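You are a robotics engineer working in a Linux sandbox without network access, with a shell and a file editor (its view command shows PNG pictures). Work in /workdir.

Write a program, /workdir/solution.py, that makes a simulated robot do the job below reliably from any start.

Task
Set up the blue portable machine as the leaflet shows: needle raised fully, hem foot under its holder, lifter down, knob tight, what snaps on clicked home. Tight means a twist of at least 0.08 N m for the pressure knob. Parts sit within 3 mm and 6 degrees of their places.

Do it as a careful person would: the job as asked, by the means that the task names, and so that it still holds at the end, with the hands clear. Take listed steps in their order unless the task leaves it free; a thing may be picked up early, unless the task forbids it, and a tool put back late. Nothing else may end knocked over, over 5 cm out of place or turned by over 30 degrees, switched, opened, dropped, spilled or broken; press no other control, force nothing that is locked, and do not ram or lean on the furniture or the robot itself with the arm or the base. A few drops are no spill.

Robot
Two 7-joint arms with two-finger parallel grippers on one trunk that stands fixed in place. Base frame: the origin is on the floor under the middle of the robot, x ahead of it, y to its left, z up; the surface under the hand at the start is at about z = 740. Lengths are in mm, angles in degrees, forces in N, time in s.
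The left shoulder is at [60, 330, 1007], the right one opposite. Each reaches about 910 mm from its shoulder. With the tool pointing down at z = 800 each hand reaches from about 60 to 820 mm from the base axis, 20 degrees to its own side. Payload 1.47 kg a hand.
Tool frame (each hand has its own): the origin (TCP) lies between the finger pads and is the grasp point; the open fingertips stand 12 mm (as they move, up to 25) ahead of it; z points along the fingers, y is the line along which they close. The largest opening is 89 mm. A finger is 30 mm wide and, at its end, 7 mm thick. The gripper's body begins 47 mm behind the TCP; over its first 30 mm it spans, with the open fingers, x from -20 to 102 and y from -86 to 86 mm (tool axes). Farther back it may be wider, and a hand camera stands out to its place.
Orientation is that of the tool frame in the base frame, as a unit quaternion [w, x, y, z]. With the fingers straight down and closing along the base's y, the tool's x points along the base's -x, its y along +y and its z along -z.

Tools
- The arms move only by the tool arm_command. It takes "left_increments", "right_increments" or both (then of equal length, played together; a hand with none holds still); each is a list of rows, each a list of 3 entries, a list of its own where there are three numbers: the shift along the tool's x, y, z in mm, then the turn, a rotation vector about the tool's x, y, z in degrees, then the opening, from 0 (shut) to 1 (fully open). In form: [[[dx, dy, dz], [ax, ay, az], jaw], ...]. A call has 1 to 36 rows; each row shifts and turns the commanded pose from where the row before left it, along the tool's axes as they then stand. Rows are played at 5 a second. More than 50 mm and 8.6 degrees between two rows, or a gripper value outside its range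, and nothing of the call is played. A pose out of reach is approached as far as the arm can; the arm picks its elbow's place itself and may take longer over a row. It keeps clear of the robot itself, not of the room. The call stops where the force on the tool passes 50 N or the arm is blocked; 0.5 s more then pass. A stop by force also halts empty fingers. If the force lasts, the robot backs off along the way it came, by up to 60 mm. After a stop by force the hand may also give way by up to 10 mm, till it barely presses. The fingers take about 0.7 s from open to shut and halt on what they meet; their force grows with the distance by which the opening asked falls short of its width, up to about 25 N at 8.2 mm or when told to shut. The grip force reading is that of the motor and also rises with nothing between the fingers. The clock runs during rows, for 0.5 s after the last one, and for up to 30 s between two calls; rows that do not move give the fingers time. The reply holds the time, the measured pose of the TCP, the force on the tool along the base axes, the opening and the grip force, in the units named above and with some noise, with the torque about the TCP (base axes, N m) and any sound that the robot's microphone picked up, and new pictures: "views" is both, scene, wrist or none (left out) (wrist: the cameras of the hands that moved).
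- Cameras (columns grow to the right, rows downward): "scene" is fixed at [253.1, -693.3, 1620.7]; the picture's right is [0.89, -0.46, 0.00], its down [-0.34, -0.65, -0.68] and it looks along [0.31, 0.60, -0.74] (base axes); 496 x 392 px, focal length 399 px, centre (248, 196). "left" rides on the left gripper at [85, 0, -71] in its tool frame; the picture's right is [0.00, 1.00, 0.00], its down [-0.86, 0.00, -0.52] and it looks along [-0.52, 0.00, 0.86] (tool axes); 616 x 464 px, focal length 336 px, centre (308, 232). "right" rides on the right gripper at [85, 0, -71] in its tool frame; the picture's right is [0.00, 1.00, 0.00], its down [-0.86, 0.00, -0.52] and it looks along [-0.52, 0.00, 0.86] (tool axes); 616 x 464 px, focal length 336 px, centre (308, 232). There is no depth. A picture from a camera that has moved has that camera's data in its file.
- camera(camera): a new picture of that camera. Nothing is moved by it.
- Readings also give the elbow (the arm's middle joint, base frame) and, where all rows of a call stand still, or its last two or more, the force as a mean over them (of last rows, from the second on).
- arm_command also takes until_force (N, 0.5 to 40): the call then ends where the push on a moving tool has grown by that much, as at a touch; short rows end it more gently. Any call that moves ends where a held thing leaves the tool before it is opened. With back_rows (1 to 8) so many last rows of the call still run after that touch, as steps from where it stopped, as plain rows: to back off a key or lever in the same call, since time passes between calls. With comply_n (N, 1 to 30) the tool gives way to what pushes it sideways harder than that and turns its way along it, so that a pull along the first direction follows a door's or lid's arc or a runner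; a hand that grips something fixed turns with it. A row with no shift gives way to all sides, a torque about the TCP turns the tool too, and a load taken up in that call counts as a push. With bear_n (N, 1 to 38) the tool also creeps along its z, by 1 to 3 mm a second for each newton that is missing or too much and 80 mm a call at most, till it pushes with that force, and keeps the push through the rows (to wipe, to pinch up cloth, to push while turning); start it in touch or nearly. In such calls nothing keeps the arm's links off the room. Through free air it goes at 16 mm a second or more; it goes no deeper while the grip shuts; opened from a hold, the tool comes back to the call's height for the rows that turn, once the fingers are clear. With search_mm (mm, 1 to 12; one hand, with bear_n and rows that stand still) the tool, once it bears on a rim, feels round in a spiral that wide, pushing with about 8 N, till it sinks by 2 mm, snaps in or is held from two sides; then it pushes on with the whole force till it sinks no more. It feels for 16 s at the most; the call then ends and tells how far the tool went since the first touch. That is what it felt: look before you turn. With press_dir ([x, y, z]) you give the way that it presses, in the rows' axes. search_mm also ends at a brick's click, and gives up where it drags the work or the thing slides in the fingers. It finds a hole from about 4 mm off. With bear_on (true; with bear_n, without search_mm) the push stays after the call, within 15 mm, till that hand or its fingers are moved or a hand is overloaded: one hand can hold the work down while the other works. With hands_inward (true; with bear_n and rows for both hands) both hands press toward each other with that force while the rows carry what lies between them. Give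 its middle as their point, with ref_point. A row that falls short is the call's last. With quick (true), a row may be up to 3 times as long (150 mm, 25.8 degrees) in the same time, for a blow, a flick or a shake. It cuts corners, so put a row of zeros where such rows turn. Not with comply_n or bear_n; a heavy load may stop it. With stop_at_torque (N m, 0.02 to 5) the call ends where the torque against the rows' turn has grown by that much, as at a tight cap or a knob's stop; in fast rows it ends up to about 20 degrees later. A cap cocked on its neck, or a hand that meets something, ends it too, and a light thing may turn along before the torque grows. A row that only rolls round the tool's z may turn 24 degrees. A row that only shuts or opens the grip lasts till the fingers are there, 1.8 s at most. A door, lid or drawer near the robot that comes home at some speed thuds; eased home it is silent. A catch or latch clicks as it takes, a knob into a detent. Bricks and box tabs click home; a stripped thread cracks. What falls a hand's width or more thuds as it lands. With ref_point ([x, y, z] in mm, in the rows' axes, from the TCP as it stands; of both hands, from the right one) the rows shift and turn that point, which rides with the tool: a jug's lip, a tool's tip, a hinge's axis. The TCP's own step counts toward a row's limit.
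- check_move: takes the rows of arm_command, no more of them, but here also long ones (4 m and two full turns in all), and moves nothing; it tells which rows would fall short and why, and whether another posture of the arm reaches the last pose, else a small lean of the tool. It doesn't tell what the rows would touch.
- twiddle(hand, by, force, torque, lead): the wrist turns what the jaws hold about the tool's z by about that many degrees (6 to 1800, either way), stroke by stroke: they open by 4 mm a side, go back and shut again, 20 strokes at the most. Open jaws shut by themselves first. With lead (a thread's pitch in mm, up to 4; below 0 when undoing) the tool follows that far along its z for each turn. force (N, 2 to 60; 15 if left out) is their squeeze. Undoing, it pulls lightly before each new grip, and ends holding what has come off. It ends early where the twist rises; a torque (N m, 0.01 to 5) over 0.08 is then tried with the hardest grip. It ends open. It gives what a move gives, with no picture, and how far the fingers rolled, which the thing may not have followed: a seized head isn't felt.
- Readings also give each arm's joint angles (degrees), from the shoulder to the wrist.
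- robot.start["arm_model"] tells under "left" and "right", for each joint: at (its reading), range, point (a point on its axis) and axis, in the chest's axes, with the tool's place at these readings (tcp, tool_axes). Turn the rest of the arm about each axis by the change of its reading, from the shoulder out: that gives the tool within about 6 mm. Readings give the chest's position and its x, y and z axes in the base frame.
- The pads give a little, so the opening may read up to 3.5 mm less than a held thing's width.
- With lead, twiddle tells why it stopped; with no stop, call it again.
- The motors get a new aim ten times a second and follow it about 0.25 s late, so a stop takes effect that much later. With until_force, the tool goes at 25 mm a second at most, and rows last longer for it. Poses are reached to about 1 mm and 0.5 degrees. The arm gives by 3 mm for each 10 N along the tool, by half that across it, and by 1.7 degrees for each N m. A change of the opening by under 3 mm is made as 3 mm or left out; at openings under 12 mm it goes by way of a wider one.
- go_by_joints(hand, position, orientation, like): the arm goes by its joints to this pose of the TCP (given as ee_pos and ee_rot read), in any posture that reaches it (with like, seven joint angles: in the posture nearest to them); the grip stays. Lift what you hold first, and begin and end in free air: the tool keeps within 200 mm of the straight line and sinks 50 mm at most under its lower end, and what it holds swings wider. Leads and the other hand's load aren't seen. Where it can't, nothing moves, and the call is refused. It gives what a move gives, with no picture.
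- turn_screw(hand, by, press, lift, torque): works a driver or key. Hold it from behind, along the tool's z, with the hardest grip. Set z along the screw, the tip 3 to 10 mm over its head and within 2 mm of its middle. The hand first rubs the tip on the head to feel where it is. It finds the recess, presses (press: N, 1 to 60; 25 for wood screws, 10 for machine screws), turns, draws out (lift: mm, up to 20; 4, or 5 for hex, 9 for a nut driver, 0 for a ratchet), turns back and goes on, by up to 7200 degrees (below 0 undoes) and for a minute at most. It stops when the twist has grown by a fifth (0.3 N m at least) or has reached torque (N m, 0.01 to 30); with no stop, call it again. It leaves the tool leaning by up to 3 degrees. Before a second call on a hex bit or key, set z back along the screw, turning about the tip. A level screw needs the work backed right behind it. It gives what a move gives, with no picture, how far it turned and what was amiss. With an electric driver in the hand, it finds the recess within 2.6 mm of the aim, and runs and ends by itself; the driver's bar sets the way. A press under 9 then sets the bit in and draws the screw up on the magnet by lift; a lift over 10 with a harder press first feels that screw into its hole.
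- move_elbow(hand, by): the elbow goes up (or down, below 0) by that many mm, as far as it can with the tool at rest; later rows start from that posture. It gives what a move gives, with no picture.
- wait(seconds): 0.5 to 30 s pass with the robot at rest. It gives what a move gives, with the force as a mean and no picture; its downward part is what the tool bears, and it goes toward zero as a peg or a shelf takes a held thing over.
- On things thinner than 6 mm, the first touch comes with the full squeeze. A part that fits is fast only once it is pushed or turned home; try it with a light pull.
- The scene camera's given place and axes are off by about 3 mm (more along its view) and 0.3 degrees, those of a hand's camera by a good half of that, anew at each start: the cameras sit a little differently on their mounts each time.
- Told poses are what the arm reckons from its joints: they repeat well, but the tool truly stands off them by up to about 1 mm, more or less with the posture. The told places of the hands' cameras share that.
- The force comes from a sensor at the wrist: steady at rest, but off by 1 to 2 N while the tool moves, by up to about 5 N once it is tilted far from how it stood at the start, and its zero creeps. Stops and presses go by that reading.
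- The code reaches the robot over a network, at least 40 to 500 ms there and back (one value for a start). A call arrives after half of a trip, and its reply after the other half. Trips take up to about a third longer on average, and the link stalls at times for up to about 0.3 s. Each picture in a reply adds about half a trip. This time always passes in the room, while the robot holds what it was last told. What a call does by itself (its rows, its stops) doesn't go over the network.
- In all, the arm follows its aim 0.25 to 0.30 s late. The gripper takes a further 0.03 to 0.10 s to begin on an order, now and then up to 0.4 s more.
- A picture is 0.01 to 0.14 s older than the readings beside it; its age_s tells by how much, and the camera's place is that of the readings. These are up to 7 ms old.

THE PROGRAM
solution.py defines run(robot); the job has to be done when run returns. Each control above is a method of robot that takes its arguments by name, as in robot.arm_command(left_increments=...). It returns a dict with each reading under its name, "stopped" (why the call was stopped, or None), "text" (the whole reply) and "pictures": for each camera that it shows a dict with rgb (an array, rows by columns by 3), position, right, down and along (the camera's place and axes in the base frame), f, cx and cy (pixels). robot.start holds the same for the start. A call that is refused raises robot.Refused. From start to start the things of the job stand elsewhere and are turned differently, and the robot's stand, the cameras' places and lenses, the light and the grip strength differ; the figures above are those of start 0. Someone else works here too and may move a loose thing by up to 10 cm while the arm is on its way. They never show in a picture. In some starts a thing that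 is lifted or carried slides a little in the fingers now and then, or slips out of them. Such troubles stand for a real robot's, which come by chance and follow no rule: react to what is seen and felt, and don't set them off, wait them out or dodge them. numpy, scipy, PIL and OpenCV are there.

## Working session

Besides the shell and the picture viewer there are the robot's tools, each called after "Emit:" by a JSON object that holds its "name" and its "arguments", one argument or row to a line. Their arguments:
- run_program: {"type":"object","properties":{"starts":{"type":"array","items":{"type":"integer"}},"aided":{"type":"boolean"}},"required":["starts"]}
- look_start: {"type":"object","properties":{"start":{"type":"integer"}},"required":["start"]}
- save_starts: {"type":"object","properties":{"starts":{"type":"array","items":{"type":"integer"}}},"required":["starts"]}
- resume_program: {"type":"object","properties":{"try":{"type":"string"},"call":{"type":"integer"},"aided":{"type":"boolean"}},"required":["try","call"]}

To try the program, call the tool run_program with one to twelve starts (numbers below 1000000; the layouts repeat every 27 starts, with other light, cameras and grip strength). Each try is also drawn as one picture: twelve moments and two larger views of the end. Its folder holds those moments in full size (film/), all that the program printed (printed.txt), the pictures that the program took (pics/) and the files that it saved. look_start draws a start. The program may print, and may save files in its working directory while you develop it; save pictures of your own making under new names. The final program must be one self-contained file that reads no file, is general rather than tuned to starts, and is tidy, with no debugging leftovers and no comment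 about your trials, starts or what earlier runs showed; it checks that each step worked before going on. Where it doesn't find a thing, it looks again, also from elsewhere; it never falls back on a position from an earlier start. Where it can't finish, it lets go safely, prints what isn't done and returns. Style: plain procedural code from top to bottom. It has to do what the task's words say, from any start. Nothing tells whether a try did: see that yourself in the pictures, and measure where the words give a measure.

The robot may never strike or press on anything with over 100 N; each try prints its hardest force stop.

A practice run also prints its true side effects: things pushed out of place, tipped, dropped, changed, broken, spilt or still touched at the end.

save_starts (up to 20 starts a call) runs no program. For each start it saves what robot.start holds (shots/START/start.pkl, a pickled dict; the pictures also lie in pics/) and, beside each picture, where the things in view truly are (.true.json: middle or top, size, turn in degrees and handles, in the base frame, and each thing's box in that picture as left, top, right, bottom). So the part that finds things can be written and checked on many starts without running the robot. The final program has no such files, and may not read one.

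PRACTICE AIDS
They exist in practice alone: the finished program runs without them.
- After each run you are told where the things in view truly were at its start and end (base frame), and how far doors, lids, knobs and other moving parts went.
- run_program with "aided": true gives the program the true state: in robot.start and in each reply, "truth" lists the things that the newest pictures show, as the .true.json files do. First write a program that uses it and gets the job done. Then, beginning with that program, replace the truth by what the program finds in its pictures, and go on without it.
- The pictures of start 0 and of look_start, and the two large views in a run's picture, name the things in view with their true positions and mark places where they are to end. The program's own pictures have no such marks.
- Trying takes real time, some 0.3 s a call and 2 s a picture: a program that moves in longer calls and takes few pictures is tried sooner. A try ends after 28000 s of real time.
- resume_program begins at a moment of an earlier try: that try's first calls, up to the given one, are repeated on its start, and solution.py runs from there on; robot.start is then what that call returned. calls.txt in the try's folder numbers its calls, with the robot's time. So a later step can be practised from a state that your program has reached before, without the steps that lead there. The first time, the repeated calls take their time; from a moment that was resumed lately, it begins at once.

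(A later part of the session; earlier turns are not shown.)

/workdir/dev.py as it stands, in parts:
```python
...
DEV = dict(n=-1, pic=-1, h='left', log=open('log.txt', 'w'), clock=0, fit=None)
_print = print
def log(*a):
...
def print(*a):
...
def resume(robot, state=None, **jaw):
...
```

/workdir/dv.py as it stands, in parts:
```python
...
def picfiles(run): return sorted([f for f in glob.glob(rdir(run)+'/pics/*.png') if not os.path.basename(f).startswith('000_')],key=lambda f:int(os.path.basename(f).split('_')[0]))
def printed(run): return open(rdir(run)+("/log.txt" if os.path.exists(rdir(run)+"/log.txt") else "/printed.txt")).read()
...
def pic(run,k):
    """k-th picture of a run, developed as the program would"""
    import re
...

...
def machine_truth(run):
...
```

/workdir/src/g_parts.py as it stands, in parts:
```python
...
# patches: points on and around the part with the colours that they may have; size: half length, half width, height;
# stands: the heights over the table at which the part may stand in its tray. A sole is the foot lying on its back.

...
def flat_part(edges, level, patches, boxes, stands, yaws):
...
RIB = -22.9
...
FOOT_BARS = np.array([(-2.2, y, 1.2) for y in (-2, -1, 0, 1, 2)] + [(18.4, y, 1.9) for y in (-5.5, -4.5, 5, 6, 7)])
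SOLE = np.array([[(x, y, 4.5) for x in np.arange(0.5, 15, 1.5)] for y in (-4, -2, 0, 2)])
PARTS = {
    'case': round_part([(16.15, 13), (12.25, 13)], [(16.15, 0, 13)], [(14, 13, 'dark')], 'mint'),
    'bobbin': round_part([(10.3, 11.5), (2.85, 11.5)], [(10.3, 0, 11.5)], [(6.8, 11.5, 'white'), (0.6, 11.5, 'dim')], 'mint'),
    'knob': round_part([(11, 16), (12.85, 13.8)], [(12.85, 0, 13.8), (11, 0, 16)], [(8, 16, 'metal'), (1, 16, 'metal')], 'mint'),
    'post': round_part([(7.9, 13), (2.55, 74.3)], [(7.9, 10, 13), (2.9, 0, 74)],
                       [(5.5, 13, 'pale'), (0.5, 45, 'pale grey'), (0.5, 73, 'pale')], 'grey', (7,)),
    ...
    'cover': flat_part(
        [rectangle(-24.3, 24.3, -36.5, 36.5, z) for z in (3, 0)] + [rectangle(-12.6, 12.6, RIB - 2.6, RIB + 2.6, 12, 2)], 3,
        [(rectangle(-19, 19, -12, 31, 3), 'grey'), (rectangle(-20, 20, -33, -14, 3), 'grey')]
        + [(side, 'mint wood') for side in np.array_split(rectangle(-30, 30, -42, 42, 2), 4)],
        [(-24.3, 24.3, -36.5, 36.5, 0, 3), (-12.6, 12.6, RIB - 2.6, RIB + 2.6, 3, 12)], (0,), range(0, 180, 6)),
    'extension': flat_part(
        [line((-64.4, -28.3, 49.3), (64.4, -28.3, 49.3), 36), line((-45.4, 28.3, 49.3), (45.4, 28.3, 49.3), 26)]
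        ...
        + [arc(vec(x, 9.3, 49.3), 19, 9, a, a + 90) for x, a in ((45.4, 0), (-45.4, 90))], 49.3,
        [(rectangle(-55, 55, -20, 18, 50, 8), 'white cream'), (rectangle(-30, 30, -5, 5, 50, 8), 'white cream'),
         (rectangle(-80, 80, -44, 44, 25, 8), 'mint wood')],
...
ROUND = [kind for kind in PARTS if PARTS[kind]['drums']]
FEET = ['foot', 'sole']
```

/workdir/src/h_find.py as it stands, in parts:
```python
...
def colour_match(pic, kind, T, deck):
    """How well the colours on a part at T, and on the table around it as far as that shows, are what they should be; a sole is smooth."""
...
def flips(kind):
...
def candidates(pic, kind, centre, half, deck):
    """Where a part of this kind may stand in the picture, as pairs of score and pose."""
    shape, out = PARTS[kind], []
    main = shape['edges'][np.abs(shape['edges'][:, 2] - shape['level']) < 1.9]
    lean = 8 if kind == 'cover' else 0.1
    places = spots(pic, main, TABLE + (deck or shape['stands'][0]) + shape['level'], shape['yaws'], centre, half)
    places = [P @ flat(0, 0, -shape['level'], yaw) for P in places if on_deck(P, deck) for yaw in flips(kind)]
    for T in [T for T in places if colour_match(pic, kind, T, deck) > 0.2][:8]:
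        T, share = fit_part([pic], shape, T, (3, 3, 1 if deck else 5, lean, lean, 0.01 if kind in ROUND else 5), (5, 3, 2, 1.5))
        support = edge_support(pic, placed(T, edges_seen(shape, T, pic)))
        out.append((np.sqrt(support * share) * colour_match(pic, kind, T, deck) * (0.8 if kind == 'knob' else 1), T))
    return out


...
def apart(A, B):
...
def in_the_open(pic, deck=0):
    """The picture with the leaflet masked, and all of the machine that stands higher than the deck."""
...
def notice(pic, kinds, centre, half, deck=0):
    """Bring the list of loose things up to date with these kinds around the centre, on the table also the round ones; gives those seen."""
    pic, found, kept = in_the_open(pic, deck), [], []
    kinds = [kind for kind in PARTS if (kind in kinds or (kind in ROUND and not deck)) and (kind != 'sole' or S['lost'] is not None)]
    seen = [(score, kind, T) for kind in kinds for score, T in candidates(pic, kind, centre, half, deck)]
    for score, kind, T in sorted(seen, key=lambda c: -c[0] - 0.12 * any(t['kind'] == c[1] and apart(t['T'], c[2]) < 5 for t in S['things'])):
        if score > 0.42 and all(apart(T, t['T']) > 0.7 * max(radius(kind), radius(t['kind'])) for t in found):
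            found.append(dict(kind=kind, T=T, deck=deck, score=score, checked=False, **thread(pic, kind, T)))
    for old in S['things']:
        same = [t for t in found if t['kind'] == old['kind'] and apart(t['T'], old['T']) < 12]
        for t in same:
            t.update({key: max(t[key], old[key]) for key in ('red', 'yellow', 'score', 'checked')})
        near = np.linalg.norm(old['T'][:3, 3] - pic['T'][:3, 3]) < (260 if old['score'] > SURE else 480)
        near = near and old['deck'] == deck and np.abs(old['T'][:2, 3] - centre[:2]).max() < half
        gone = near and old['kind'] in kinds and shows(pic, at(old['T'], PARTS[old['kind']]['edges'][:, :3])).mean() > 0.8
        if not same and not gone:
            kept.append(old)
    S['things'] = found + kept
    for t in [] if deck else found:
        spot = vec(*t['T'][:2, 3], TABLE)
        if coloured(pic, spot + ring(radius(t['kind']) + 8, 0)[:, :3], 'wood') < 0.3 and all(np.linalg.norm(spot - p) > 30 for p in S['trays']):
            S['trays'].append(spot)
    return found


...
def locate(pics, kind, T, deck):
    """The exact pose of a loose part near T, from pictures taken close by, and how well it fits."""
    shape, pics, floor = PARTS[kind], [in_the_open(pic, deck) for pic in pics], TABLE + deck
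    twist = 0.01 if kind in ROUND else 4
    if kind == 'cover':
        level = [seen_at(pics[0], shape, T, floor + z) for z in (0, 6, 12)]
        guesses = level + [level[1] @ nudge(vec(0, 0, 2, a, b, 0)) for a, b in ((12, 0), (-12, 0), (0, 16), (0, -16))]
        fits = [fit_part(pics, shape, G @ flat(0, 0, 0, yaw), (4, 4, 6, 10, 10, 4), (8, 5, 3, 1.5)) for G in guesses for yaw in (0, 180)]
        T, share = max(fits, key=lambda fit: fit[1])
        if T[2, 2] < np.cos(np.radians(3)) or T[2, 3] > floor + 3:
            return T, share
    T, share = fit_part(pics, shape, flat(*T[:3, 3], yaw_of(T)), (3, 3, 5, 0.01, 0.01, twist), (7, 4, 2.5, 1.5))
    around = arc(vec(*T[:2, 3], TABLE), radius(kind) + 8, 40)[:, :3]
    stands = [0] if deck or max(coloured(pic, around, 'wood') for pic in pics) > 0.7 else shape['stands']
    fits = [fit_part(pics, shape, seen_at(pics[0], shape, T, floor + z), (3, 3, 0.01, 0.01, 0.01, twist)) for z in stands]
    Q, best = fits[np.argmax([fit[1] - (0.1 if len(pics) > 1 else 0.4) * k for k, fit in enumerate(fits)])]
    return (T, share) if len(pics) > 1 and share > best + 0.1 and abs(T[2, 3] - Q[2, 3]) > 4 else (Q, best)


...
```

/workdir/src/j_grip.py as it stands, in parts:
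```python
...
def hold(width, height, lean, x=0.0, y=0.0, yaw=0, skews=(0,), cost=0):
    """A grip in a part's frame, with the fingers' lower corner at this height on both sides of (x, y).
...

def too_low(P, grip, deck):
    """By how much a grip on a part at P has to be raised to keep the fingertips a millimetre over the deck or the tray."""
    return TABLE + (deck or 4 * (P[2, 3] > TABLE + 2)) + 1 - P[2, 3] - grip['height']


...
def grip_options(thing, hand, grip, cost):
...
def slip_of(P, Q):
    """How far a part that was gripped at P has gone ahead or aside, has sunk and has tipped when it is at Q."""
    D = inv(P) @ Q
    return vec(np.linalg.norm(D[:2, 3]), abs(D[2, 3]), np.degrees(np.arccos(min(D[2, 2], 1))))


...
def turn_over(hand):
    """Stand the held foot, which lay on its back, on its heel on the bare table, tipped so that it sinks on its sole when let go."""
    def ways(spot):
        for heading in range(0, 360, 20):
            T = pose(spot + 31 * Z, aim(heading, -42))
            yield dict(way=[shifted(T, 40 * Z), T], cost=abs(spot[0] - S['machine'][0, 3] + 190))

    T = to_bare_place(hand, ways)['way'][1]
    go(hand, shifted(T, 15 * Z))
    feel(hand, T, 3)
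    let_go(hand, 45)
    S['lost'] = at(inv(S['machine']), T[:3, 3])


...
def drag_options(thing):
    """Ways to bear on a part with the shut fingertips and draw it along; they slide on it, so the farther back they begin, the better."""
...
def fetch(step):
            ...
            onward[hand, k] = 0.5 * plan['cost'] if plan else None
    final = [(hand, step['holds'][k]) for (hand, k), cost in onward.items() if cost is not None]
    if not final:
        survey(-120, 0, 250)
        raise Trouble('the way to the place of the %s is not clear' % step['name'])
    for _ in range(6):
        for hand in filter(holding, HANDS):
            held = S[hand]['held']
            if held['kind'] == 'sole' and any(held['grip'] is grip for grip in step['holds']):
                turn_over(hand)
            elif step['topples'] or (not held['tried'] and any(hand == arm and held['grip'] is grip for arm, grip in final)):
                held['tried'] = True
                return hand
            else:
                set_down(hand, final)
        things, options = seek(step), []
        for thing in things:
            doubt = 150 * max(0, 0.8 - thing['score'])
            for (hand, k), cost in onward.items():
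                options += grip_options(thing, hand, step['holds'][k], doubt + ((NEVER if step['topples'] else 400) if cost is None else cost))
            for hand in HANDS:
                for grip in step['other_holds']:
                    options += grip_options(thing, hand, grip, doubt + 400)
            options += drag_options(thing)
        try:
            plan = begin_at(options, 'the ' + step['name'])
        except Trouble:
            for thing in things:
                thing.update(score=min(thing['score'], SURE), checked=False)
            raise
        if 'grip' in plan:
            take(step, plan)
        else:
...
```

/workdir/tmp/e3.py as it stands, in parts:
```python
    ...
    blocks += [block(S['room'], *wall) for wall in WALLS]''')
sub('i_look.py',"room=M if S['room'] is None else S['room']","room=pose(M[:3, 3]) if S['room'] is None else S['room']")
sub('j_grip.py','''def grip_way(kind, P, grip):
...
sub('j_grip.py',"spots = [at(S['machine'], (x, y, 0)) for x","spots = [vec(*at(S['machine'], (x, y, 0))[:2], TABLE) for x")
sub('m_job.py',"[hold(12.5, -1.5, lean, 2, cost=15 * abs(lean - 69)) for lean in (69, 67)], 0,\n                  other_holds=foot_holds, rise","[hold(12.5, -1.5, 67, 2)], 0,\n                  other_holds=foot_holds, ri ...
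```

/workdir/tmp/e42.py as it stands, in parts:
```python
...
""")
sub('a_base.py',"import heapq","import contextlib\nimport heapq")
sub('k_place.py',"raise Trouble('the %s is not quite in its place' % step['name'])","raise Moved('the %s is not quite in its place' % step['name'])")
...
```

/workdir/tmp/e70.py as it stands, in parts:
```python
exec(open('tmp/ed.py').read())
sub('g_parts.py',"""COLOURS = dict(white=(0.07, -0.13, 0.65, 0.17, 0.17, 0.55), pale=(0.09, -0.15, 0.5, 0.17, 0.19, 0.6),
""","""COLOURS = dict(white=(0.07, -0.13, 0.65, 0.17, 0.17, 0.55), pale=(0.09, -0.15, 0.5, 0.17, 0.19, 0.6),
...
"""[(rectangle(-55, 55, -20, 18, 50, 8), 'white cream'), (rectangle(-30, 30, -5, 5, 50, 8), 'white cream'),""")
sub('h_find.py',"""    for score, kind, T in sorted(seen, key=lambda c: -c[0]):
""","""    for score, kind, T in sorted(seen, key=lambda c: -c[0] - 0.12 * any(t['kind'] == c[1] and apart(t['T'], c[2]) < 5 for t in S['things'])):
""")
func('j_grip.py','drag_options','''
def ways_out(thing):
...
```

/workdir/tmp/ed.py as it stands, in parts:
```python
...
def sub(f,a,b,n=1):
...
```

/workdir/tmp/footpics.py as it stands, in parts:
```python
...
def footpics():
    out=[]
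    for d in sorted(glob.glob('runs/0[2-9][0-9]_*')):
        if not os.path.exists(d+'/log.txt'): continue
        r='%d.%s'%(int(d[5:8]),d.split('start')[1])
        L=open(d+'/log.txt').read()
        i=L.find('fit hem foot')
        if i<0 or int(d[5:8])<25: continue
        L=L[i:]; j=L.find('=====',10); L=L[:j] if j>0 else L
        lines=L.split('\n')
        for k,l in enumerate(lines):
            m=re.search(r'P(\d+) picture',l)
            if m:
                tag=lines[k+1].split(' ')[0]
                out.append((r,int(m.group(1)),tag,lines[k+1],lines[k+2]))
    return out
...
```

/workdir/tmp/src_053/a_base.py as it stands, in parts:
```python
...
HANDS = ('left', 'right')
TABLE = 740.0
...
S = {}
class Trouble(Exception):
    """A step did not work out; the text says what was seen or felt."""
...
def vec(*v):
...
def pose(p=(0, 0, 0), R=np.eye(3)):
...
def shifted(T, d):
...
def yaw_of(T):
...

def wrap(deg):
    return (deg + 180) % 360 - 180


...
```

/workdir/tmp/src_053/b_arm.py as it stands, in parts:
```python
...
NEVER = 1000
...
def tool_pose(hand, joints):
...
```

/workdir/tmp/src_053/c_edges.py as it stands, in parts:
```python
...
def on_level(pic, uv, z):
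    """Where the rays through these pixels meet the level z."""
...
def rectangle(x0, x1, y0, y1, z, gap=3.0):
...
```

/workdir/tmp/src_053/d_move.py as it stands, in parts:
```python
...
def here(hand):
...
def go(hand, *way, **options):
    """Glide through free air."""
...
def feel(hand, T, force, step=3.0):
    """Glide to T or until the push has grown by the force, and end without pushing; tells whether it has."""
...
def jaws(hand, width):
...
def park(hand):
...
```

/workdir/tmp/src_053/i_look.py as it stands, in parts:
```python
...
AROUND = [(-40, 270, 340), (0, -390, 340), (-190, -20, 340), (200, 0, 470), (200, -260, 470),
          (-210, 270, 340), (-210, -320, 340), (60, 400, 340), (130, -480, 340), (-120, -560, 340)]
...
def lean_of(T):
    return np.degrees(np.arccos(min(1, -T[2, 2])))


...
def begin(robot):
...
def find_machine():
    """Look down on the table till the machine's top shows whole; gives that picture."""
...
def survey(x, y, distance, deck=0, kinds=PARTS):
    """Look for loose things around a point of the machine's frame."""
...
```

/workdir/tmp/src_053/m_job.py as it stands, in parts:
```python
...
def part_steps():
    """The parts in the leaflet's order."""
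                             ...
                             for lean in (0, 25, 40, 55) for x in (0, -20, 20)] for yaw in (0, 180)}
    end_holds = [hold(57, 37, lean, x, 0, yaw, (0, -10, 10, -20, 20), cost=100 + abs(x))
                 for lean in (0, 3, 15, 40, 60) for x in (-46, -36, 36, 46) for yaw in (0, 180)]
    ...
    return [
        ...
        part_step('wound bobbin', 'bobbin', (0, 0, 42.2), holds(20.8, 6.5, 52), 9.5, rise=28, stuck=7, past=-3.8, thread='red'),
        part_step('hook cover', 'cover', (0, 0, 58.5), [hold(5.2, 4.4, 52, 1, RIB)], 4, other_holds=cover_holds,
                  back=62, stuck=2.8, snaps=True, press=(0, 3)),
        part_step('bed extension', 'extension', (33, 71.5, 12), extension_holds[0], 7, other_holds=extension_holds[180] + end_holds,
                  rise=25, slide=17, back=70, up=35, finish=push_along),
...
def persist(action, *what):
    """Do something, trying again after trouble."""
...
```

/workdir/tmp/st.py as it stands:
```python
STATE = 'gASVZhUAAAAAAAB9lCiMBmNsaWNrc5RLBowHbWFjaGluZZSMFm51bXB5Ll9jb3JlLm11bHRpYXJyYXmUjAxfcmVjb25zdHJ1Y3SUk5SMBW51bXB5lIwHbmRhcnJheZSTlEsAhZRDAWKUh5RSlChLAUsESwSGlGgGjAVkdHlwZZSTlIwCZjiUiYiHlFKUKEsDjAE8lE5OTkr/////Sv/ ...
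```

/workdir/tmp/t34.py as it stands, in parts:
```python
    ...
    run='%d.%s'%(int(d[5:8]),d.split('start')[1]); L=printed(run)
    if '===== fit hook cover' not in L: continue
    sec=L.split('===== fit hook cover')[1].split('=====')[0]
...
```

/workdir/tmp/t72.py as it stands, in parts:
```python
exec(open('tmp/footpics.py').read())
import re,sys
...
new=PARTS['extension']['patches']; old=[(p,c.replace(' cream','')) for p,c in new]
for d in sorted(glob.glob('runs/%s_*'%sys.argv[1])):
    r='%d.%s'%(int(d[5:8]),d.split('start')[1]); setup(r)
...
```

```bash
cd /workdir; cat > tmp/e71.py <<'E'
exec(open('tmp/ed.py').read())
sub('g_parts.py',"""[(rectangle(-55, 55, -20, 18, 50, 8), 'white cream'), (rectangle(-30, 30, -5, 5, 50, 8), 'white cream'),""",
"""[(rectangle(-55, 55, -20, 18, 50, 8), 'white'), (rectangle(-30, 30, -5, 5, 50, 8), 'white cream'),""")
sub('h_find.py',"""    for score, kind, T in sorted(seen, key=lambda c: -c[0] - 0.12 * any(t['kind'] == c[1] and apart(t['T'], c[2]) < 5 for t in S['things'])):
""","""    known = [t for t in S['things'] if t['score'] > 0.8]
    for score, kind, T in sorted(seen, key=lambda c: -c[0] - 0.2 * any(t['kind'] == c[1] and apart(t['T'], c[2]) < 5 for t in known)):
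""")
E
python3 tmp/e71.py; tmp/r.sh tmp/t71.py | grep -E '^(53|46)' | sed 's/np.float64//g' | cut -c1-330; tmp/r.sh tmp/t72.py 053 | awk -F'=>' '{split($1,a," "); if (gsub(/\(/,"(",$1)!=gsub(/\(/,"(",$2)) print}'
cat > x17.py <<'E'
def run(robot):
    steps = part_steps()
    try:
        resume(robot, STATE)
        S['things'] = [t for t in S['things'] if t['kind'] != 'extension']
        S['lost'] = vec(-110, -185, 200)
        persist(fit, steps[3])
        for hand in HANDS: park(hand)
    except Exception:
        print(traceback.format_exc())
    _print('\n' * 2000)
E
python3 rs.py 53.65 129 x17.py; grep -n "" runs/053_start65/calls.txt | sed -n 168,186p | cut -c1-150
```

```text
53.59 26 [((0.6), [808.0, -261.0, 740.0], 163), ((0.54), [808.0, -261.0, 740.0], -17), ((0.43), [799.0, -258.0, 740.0], 163), ((0.45), [799.0, -258.0, 740.0], -17), ((0.62), [829.0, -268.0, 740.0], 163), ((0.57), [829.0, -268.0, 739.0], -17), ((0.44), [849.0, -274.0, 739.0], 163), ((0.44), [848.0, -274.0, 739.0], -17)]
53.59 28 [((0.54), [808.0, -262.0, 739.0], 163), ((0.45), [808.0, -262.0, 739.0], -17), ((0.45), [799.0, -259.0, 739.0], 163), ((0.4), [799.0, -260.0, 739.0], -17), ((0.6), [833.0, -270.0, 740.0], 163), ((0.5), [835.0, -270.0, 740.0], -17), ((0.39), [847.0, -274.0, 739.0], 163), ((0.4), [847.0, -274.0, 739.0], -17)]
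46.32 23 [((0.7), [808.0, -261.0, 739.0], 163), ((0.65), [808.0, -261.0, 739.0], -17), ((0.61), [824.0, -266.0, 739.0], 163), ((0.58), [827.0, -267.0, 739.0], -17), ((0.45), [787.0, -255.0, 739.0], 163), ((0.44), [788.0, -255.0, 739.0], -17), ((0.52), [846.0, -273.0, 739.0], 163), ((0.52), [846.0, -273.0, 739.0], -17)]
53.59 2 0.88(807,-259|163)     0.88(807,-259|163) 0.59(830,73|3)
53.72 3 0.99(508,-217|-28)     0.99(508,-217|-28) 0.38(522,-266|-119)
```

```bash
cd /workdir; wc -l runs/053_start65/calls.txt; tail -9 runs/053_start65/calls.txt | cut -c1-170
```

```text
153 runs/053_start65/calls.txt
145 251.8 s arm_command
146 254.3 s arm_command
147 255.5 s arm_command
148 257.7 s go_by_joints
149 260.4 s go_by_joints
150 262.3 s arm_command
151 263.4 s arm_command
152 263.7 s camera
153 296.0 s go_by_joints
```

Emit:
{"name": "resume_program", "arguments": {
  "try": "053_start65",
  "call": 151
}}

```text
start 65: the program ran to its end; ended at 477 s after 96 calls; force stops 0; side effects: none; picture: runs/054_start65/film.png
truly, at the start (base frame, mm): bobbin case middle [573.0, 311.0, 750.0], turned -78.0 degrees; wound bobbin middle [578.0, 240.0, 750.0], turned -78.0 degrees; bed extension middle [443.0, -145.0, 765.0], turned -17.0 degrees; rolled hem foot middle [499.0, 296.0, 758.0], turned -78.0 degrees; spool felt middle [538.0, -335.0, 754.0], turned -119.0 degrees; cotton reel middle [647.0, -395.0, 765.0], turned -119.0 degrees; spool felt middle [506.0, -392.0, 754.0], turned -119.0 degrees; cotton reel middle [616.0, -452.0, 765.0], turned -119.0 degrees; hook cover middle [411.0, 365.0, 746.0], turned -83.0 degrees; unwound bobbin middle [519.0, 228.0, 750.0], turned -78.0 degrees; pressure knob middle [632.0, 235.0, 752.0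], turned -78.0 degrees; spool post middle [700.0, -424.0, 784.0], turned -119.0 degrees; spool cap middle [592.0, -365.0, 751.0], turned -119.0 degrees; spool post middle [676.0, -467.0, 784.0], turned -119.0 degrees; spool cap middle [561.0, -422.0, 751.0], turned -119.0 degrees; foot lifter middle [611.0, -27.0, 890.0], turned to 0.1 degrees (shut 0.0, open 50.0)
truly, at the end (base frame, mm): bed extension middle [627.0, 106.0, 777.0], turned -90.0 degrees; rolled hem foot middle [499.0, 296.0, 758.0], turned -78.0 degrees; spool felt middle [538.0, -335.0, 754.0], turned -119.0 degrees; cotton reel middle [647.0, -395.0, 765.0], turned -119.0 degrees; spool felt middle [506.0, -392.0, 754.0], turned -119.0 degrees; cotton reel middle [616.0, -452.0, 765.0], turned -119.0 degrees; hook cover middle [593.0, 35.0, 804.0], turned -90.0 degrees; unwound bobbin middle [519.0, 228.0, 750.0], turned -78.0 degrees; pressure knob middle [632.0, 235.0, 752.0], turned -78.0 degrees; spool post middle [700.0, -424.0, 784.0], turned -119.0 degrees; spool cap middle [592.0, -365.0, 751.0], turned -119.0 degrees; spool post middle [676.0, -467.0, 784.0], turned -119.0 degrees; spool cap middle [561.0, -422.0, 751.0], turned -119.0 degrees; balance wheel middle [648.0, -239.0, 926.0], turned to -0.0 degrees (shut 0.0, open 200.0); foot lifter middle [611.0, -27.0, 890.0], turned to 0.3 degrees (shut 0.0, open 50.0); hook parts tray middle [590.0, 279.0, 748.0], turned -78.0 degrees
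truly, parts that move: foot lifter turns from 0 (shut) to 50 (open) degrees: 0.1 at the start, 0.1 to 0.3 on the way, 0.3 at the end; balance wheel turns from 0 (shut) to 200 (open) degrees: -0 at the start, -0 to -0 on the way, -0 at the end; needle rod slides from -1 (shut) to 21 (open) mm: -0 at the start, -0 to -0 on the way, -0 at the end; foot holder slides from 0 (shut) to 9 (open) mm: 0 at the start, 0 to 0.1 on the way, 0.1 at the end
Trying again: no arm reaches the bed extension
Trying again: the bed extension is not where it was seen
Trying again: the fingers met something on their way to the bed extension
```

```bash
cd /workdir; python3 lg.py 54.65 | cut -c1-190 | head -90
```

```text
0 ===== fit bed extension call 0 t 263 cpu 1
3 notice 7.0s felt(537,-336,748|0 0.88) felt(506,-393,749|0 0.85) cap(590,-361,746|0 0.80) extension(516,-144,739|95 0.75) extension(549,-105,738|5 0.44
3 begin_at the bed extension 10.0s no arm reaches the bed extension
3 !! Trying again: no arm reaches the bed extension
6 notice 1.2s extension(518,-144,739|95 0.78)
12 begin_at the bed extension 6.7s ('left', 'cost 746', 'head -14 lean 60', [73, 33, -2, 123, 72, -49, -26])
14 notice 1.3s extension(517,-144,740|95 0.78)
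14 !! Trying again: the bed extension is not where it was seen
17 begin_at the bed extension 1.6s ('right', 'cost 624', 'head -84 lean 3', [14, 8, 9, 116, -5, 56, 110])
19 notice 1.6s extension(518,-144,740|95 0.79)
19 locate extension [518.2 -144.8 740. 0. -0. 95.7] 0.92 
22 locate extension [518.5 -144.9 740. -0. 0. 96.] 0.82 
27 !! Trying again: the fingers met something on their way to the bed extension
32 begin_at the bed extension 0.7s ('right', 'cost 757', 'head -9 lean 65', [56, 36, 1, 146, 66, -68, 2])
41 notice 7.1s felt(537,-336,747|0 0.88) cap(588,-360,746|0 0.80) extension(457,-145,740|95 0.96) felt(505,-391,751|0 0.85) felt(532,-327,753|0 0.88)
44 begin_at the bed extension 0.2s ('right', 'cost 90', 'head 95 lean 39', [-4, 0, 0, 133, 45, 63, -126])
46 notice 1.5s extension(459,-145,740|95 0.96)
46 locate extension [459. -145.6 740. 0. -0. 95.5] 0.90 
49 locate extension [458.7 -145.3 740. 0. 0. 95.4] 0.88 
60  refused [48, -14, 14, 136, -63, 41, 56] [72, 1, 19, 134, -94, 35, 81] it found no way there; nothing moved
 #61 t416 r [149.6 194. 951.8] F [1.4 -1. -0.4] tz 0.04 w 57.6 right hand out of reach, approached as far as the arm can: row 16 (row 16: the arm would meet the other arm
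 #62 t417 r [150.1 193.8 951.9] F [1.6 -1.2 -0.4] tz 0.03 w 57.6 until_force=6 right hand out of reach, approached as far as the arm can: row 1 (row 1: the arm would meet
64 begin_at the place of the bed extension 0.9s ('right', 'cost 202', 'head 0 lean 39', [47, 30, 3, 102, -62, 35, 98])
66 held moved [0.3 0. -0.6 -0. 0.2 0.2] 0.83
66 marks [-0.5 -0.1 -0.1 0.4] 0.82 M [592.8 35.1 739.9] 0.40
69 held moved [0.2 -0. -0.7 -0. 0.1 0.2] 0.83
72  height 9.9
74  height 0
74  height 0
77 begin_at the place of the bed extension 0.1s ('right', 'cost 189', 'head 0 lean 40', [48, 30, 2, 103, -62, 35, 98])
79 marks [-0.2 0.2 0. 0.1] 0.90 M [592.8 35.2 740.] 0.51
79 inspect [0.2 17.4 -0.3 -0.1 0.1 0.1] 0.90
82 begin_at the side of the extension 0.2s ('left', 'cost 28', 'head -26 lean 29', [6, 32, -2, 96, 38, 57, -18])
91 begin_at the place of the bed extension 0.4s ('right', 'cost 158', 'head 0 lean 39', [47, 30, 4, 103, -62, 35, 98])
93 inspect [0.3 0.3 0.4 0.5 -1.6 0.] 0.80
93 fitted bed extension [0.3 0.3 0.4 0.5 -1.6 0.] clicks 1
95 
```

```bash
cd /workdir; cat > tmp/e72.py <<'E'
exec(open('tmp/ed.py').read())
sub('g_parts.py',"A sole is the foot lying on its back.","A sole is the foot, and a lid the cover, lying upside down.")
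sub('g_parts.py',"""SOLE = np.array(""","""PLATE = [rectangle(-24.3, 24.3, -36.5, 36.5, z) for z in (3, 0)]
AROUND_PLATE = [(side, 'mint wood') for side in np.array_split(rectangle(-30, 30, -42, 42, 2), 4)]
SOLE = np.array(""")
sub('g_parts.py',"""        [rectangle(-24.3, 24.3, -36.5, 36.5, z) for z in (3, 0)] + [rectangle(-12.6, 12.6, RIB - 2.6, RIB + 2.6, 12, 2)], 3,
        [(rectangle(-19, 19, -12, 31, 3), 'grey'), (rectangle(-20, 20, -33, -14, 3), 'grey')]
        + [(side, 'mint wood') for side in np.array_split(rectangle(-30, 30, -42, 42, 2), 4)],
        [(-24.3, 24.3, -36.5, 36.5, 0, 3), (-12.6, 12.6, RIB - 2.6, RIB + 2.6, 3, 12)], (0,), range(0, 180, 6)),
""","""        PLATE + [rectangle(-12.6, 12.6, RIB - 2.6, RIB + 2.6, 12, 2)], 3,
        [(rectangle(-19, 19, -12, 31, 3), 'grey'), (rectangle(-20, 20, -33, -14, 3), 'grey')] + AROUND_PLATE,
        [(-24.3, 24.3, -36.5, 36.5, 0, 3), (-12.6, 12.6, RIB - 2.6, RIB + 2.6, 3, 12)], (0,), range(0, 180, 6)),
    'lid': flat_part(PLATE, 3, [(rectangle(-19, 19, -31, 31, 3), 'grey')] + AROUND_PLATE, [(-24.3, 24.3, -36.5, 36.5, 0, 3)], (5,), range(0, 180, 6)),
""")
sub('g_parts.py',"FEET = ['foot', 'sole']","FEET, COVERS, OVERTURNED = ['foot', 'sole'], ['cover', 'lid'], ['sole', 'lid']")
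sub('h_find.py',"lean = 8 if kind == 'cover' else 0.1","lean = 8 if kind in COVERS else 0.1")
sub('h_find.py',"(0.8 if kind == 'knob' else 1)","(0.8 if kind in ('knob', 'lid') else 1)")
sub('h_find.py',"(kind != 'sole' or S['lost'] is not None)","(kind not in OVERTURNED or S['lost'] is not None)")
sub('h_find.py',"""    if kind == 'cover':
        level =""","""    if kind in COVERS:
        level =""")
sub('h_find.py',"for G in guesses for yaw in (0, 180)]","for G in guesses for yaw in flips(kind)]")
sub('j_grip.py',"""def too_low(""","""LID_HOLDS = [hold(width, -1.5, 67, yaw=yaw, cost=width) for width, yaw in ((48.6, 90), (48.6, -90), (73, 0), (73, 180))]


def too_low(""")
sub('j_grip.py','''"""Stand the held foot, which lay on its back, on its heel on the bare table, tipped so that it sinks on its sole when let go."""''',
'''"""Stand the held part, which lay upside down, on end on the bare table, tipped so that it sinks right side up when let go."""''')
sub('j_grip.py',"""    go(hand, shifted(T, 15 * Z))
    feel(hand, T, 3)""","""    feel(hand, T, 3)""")
sub('j_grip.py',"""            if held['kind'] == 'sole' and any(held['grip'] is grip for grip in step['holds']):""",
"""            if held['kind'] in OVERTURNED and any(held['grip'] is grip for grip in step['holds'] + LID_HOLDS):""")
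sub('j_grip.py',"""            for (hand, k), cost in onward.items():
                options += grip_options(thing, hand, step['holds'][k], doubt + ((NEVER if step['topples'] else 400) if cost is None else cost))
            for hand in HANDS:
                for grip in step['other_holds']:
                    options += grip_options(thing, hand, grip, doubt + 400)
            options += drag_options(thing)
""","""            grips = [(hand, step['holds'][k], (NEVER if step['topples'] else 400) if cost is None else cost) for (hand, k), cost in onward.items()]
            grips += [(hand, grip, 400) for hand in HANDS for grip in step['other_holds']]
            if thing['kind'] == 'lid':
                grips = [(hand, grip, 0) for hand in HANDS for grip in LID_HOLDS]
            options += [o for hand, grip, cost in grips for o in grip_options(thing, hand, grip, doubt + cost)] + drag_options(thing)
""")
sub('m_job.py',"4, other_holds=cover_holds,\n                  back=62,","4, kinds=COVERS,\n                  other_holds=cover_holds, back=62,")
E
python3 tmp/e72.py; cat > tmp/t73.py <<'E'
exec(open('tmp/footpics.py').read())
import re,sys
def setup(r):
    M=machine_truth(r)
    S.update(machine=M,room=pose(M[:3,3]),things=[],trays=[],fitted=[],placed=[],lost=None,sore=[],missed=[],setbacks=0)
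def one(r,k):
    p=in_the_open(pic(r,k)); c=on_level(p,p['centre'],TABLE); out=[]
    for kind in COVERS:
        cs=sorted(candidates(p,kind,c,230,0),key=lambda c:-c[0]); f=[]
        for s,T in cs:
            if s>0.36 and all(apart(T,U)>25 for _,U in f): f.append((s,T))
        out.append(' '.join('%.2f(%d,%d,%d|%d t%.0f)'%(s,*T[:3,3],yaw_of(T),np.degrees(np.arccos(T[2,2]))) for s,T in f))
    if out[0] or out[1]: print(r,k,out[0],' | lid ',out[1])
if sys.argv[1]=='u':
    for r in ('52.8','52.1','52.19'):
        setup(r); n=len(picfiles(r))
        for k in range(n-5,n): one(r,k)
else:
  for d in sorted(glob.glob('runs/%s_*'%sys.argv[1])):
    r='%d.%s'%(int(d[5:8]),d.split('start')[1]); setup(r)
    L=printed(r); i=L.find('fit hook cover'); m=re.findall(r'P(\d+) picture',L[i:])[0]
    for k in [3,4,5,int(m)]: one(r,k)
E
(tmp/r.sh tmp/t73.py 053 > tmp/a.txt &  tmp/r.sh tmp/t73.py u > tmp/b.txt; wait); cat tmp/b.txt tmp/a.txt
```

```text
52.8 20 0.65(452,165,746|29 t8)  | lid  0.69(452,165,747|29 t8)
52.8 21 0.66(451,165,745|29 t8)  | lid  0.69(451,165,746|29 t9)
52.8 22 0.56(452,165,743|30 t5)  | lid  0.60(453,165,744|30 t5)
52.8 23 0.64(453,166,747|29 t9)  | lid  0.66(453,166,746|30 t8)
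52.8 24 0.63(452,165,746|29 t9)  | lid  0.65(452,165,745|29 t8)
52.1 10 0.65(402,-117,746|30 t7)  | lid  0.69(402,-117,746|30 t8)
52.1 11 0.60(403,-113,744|30 t7)  | lid  0.64(403,-113,745|30 t7)
52.1 12 0.59(401,-116,744|30 t7)  | lid  0.63(401,-116,744|30 t7)
52.1 13 0.62(402,-115,746|29 t9)  | lid  0.67(402,-115,746|29 t9)
52.1 14 0.51(404,-113,745|31 t7)  | lid  0.59(404,-113,745|30 t9)
52.19 10 0.66(403,44,747|169 t10)  | lid  0.69(403,44,748|169 t11)
52.19 11 0.64(404,45,746|170 t8)  | lid  0.68(404,45,747|170 t9)
52.19 12 0.60(403,45,744|-9 t7)  | lid  0.63(403,45,744|169 t8)
52.19 13 0.65(405,44,744|169 t8)  | lid  0.71(405,44,744|169 t8)
52.19 14 0.60(405,45,744|-9 t8)  | lid  0.66(404,46,746|170 t9)
53.58 16 0.96(316,170,740|-108 t1)  | lid  0.76(316,170,741|71 t0)
53.59 20 0.85(478,357,740|126 t1)  | lid  0.69(478,357,740|126 t1)
53.61 3 0.87(436,116,742|-9 t0)  | lid  0.66(436,115,744|170 t1)
53.61 16 0.83(437,116,741|-9 t1)  | lid  0.69(437,117,741|170 t1)
53.62 5 0.80(481,393,739|-96 t7)  | lid  0.67(482,393,743|83 t9)
53.62 16 0.72(483,393,746|-96 t6)  | lid  0.65(483,393,746|83 t6)
53.63 5 0.81(717,449,743|-50 t3)  | lid  0.61(716,449,746|129 t0)
53.63 16 0.55(715,448,749|129 t2)  | lid  0.59(715,448,749|129 t2)
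53.65 5 0.72(410,365,739|7 t2)  | lid  0.70(410,365,741|7 t3)
53.65 16 0.84(411,365,740|7 t1)  | lid  0.64(411,365,741|7 t1)
53.66 3 0.88(425,196,739|-33 t1)  | lid  0.67(424,195,742|146 t2)
53.66 5 0.79(424,198,739|-33 t0)  | lid  0.64(425,199,742|147 t2)
53.66 16 0.89(423,198,740|-33 t1)  | lid  0.68(423,198,741|146 t2)
53.67 3 0.47(547,268,746|173 t5)  | lid  0.37(546,266,749|173 t5)
53.67 5 0.74(544,269,742|173 t21)  | lid  0.58(545,270,746|172 t23)
53.67 16 0.72(545,272,749|172 t21)  | lid  0.61(545,272,749|172 t21)
53.68 3 0.79(432,209,740|-74 t1)  | lid  0.61(432,206,745|105 t2)
53.68 5 0.41(432,210,741|-74 t0)  | lid  0.37(435,211,746|105 t2)
53.68 16 0.96(432,209,740|-74 t0)  | lid  0.76(432,209,740|105 t0)
53.69 5 0.80(639,475,746|-71 t2)  | lid  0.60(639,475,747|108 t2)
53.69 16 0.85(637,475,751|-71 t0)  | lid  0.64(637,475,751|108 t1)
53.70 3 0.85(490,32,742|-174 t3)  | lid  0.65(489,32,744|5 t4)
53.70 5 0.68(490,32,741|-173 t3)  | lid  0.50(492,36,746|6 t3)
53.70 18 0.86(489,32,739|-174 t1)  | lid  0.66(489,32,739|5 t1)
53.72 17 0.68(595,351,740|-75 t2)  | lid  0.65(595,351,740|104 t3)
```

```bash
cd /workdir; cat > tmp/e73.py <<'E'
exec(open('tmp/ed.py').read())
sub('a_base.py',"def wrap(deg):","""def tilt_of(T):
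    return np.degrees(np.arccos(np.clip(T[2, 2], -1, 1)))


def wrap(deg):""")
sub('i_look.py',"    return np.degrees(np.arccos(min(1, -T[2, 2])))","    return 180 - tilt_of(T)")
sub('j_grip.py',"np.degrees(np.arccos(min(D[2, 2], 1))))","tilt_of(D))")
sub('h_find.py',"if T[2, 2] < np.cos(np.radians(3)) or","if tilt_of(T) > 3 or")
sub('h_find.py',"""        out.append((np.sqrt(support * share) * colour_match(pic, kind, T, deck) * (0.8 if kind in ('knob', 'lid') else 1), T))""",
"""        plain = dict(knob=0.8, lid=np.interp(tilt_of(T), (2, 5), (0.6, 0.85))).get(kind, 1)
        out.append((np.sqrt(support * share) * colour_match(pic, kind, T, deck) * plain, T))""")
sub('h_find.py','''"""Where a part of this kind may stand in the picture, as pairs of score and pose."""''','''"""Where a part of this kind may stand in the picture, as pairs of score and pose; plain shapes, which fit many things, score less."""''')
E
python3 tmp/e73.py; cat > x18.py <<'E'
def run(robot):
    steps = part_steps()
    cover, extension = steps[2], steps[3]
    rng = np.random.default_rng(int(abs(robot.start['left_ee_pos'][0] * 1000 + robot.start['pictures']['left']['rgb'].sum())) % 100000)
    real_leg = take_leg
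    def dropping_leg(hand, goal):
        if S[hand]['held'] and DEV.get('drops') and DEV.get('armed'):
            start = S[hand]['joints']; length = np.linalg.norm(tool_pose(hand, goal)[:3, 3] - here(hand)[:3, 3])
            if DEV['far'] < length:
                real_leg(hand, start + (goal - start) * DEV['far'] / length)
                DEV['drops'] -= 1; DEV['far'] = rng.uniform(20, 330)
                log('DROP', S[hand]['held']['kind'], 'at', here(hand)[:3, 3], 'lean %.0f' % lean_of(here(hand)))
                if S[hand]['held']['kind'] == 'cover':
                    jaws(hand, 14)
                else:
                    jaws(hand, S[hand]['held']['width'] + 3)
                jaws(hand, 0)
                raise Trouble('the held thing left the tool')
            DEV['far'] -= length
        return real_leg(hand, goal)
    globals()['take_leg'] = dropping_leg
    real_take = take
    def arming_take(step, plan):
        DEV['armed'] = False; real_take(step, plan); DEV['armed'] = True
    globals()['take'] = arming_take
    try:
        begin(robot)
        notice(find_machine(), PARTS, S['machine'][:3, 3], 450)
        S['views'] = [survey(*AROUND[k]) for k in (2, 1, 0)]
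        for step in (cover, extension):
            DEV.update(drops=2, far=rng.uniform(20, 330))
            try: persist(fit, step)
            except Trouble as e:
                print('Not done:', step['name'], e); S['placed'] = []
                if any(S[h]['held'] for h in HANDS): break
        for hand in HANDS: park(hand)
    except Exception:
        print(traceback.format_exc())
    _print('\n' * 2000)
E
python3 build.py dev.py x18.py; python3 chk.py 1 | tail -3
```

```text
unused {'start_id', 'only', 'resume'}
```

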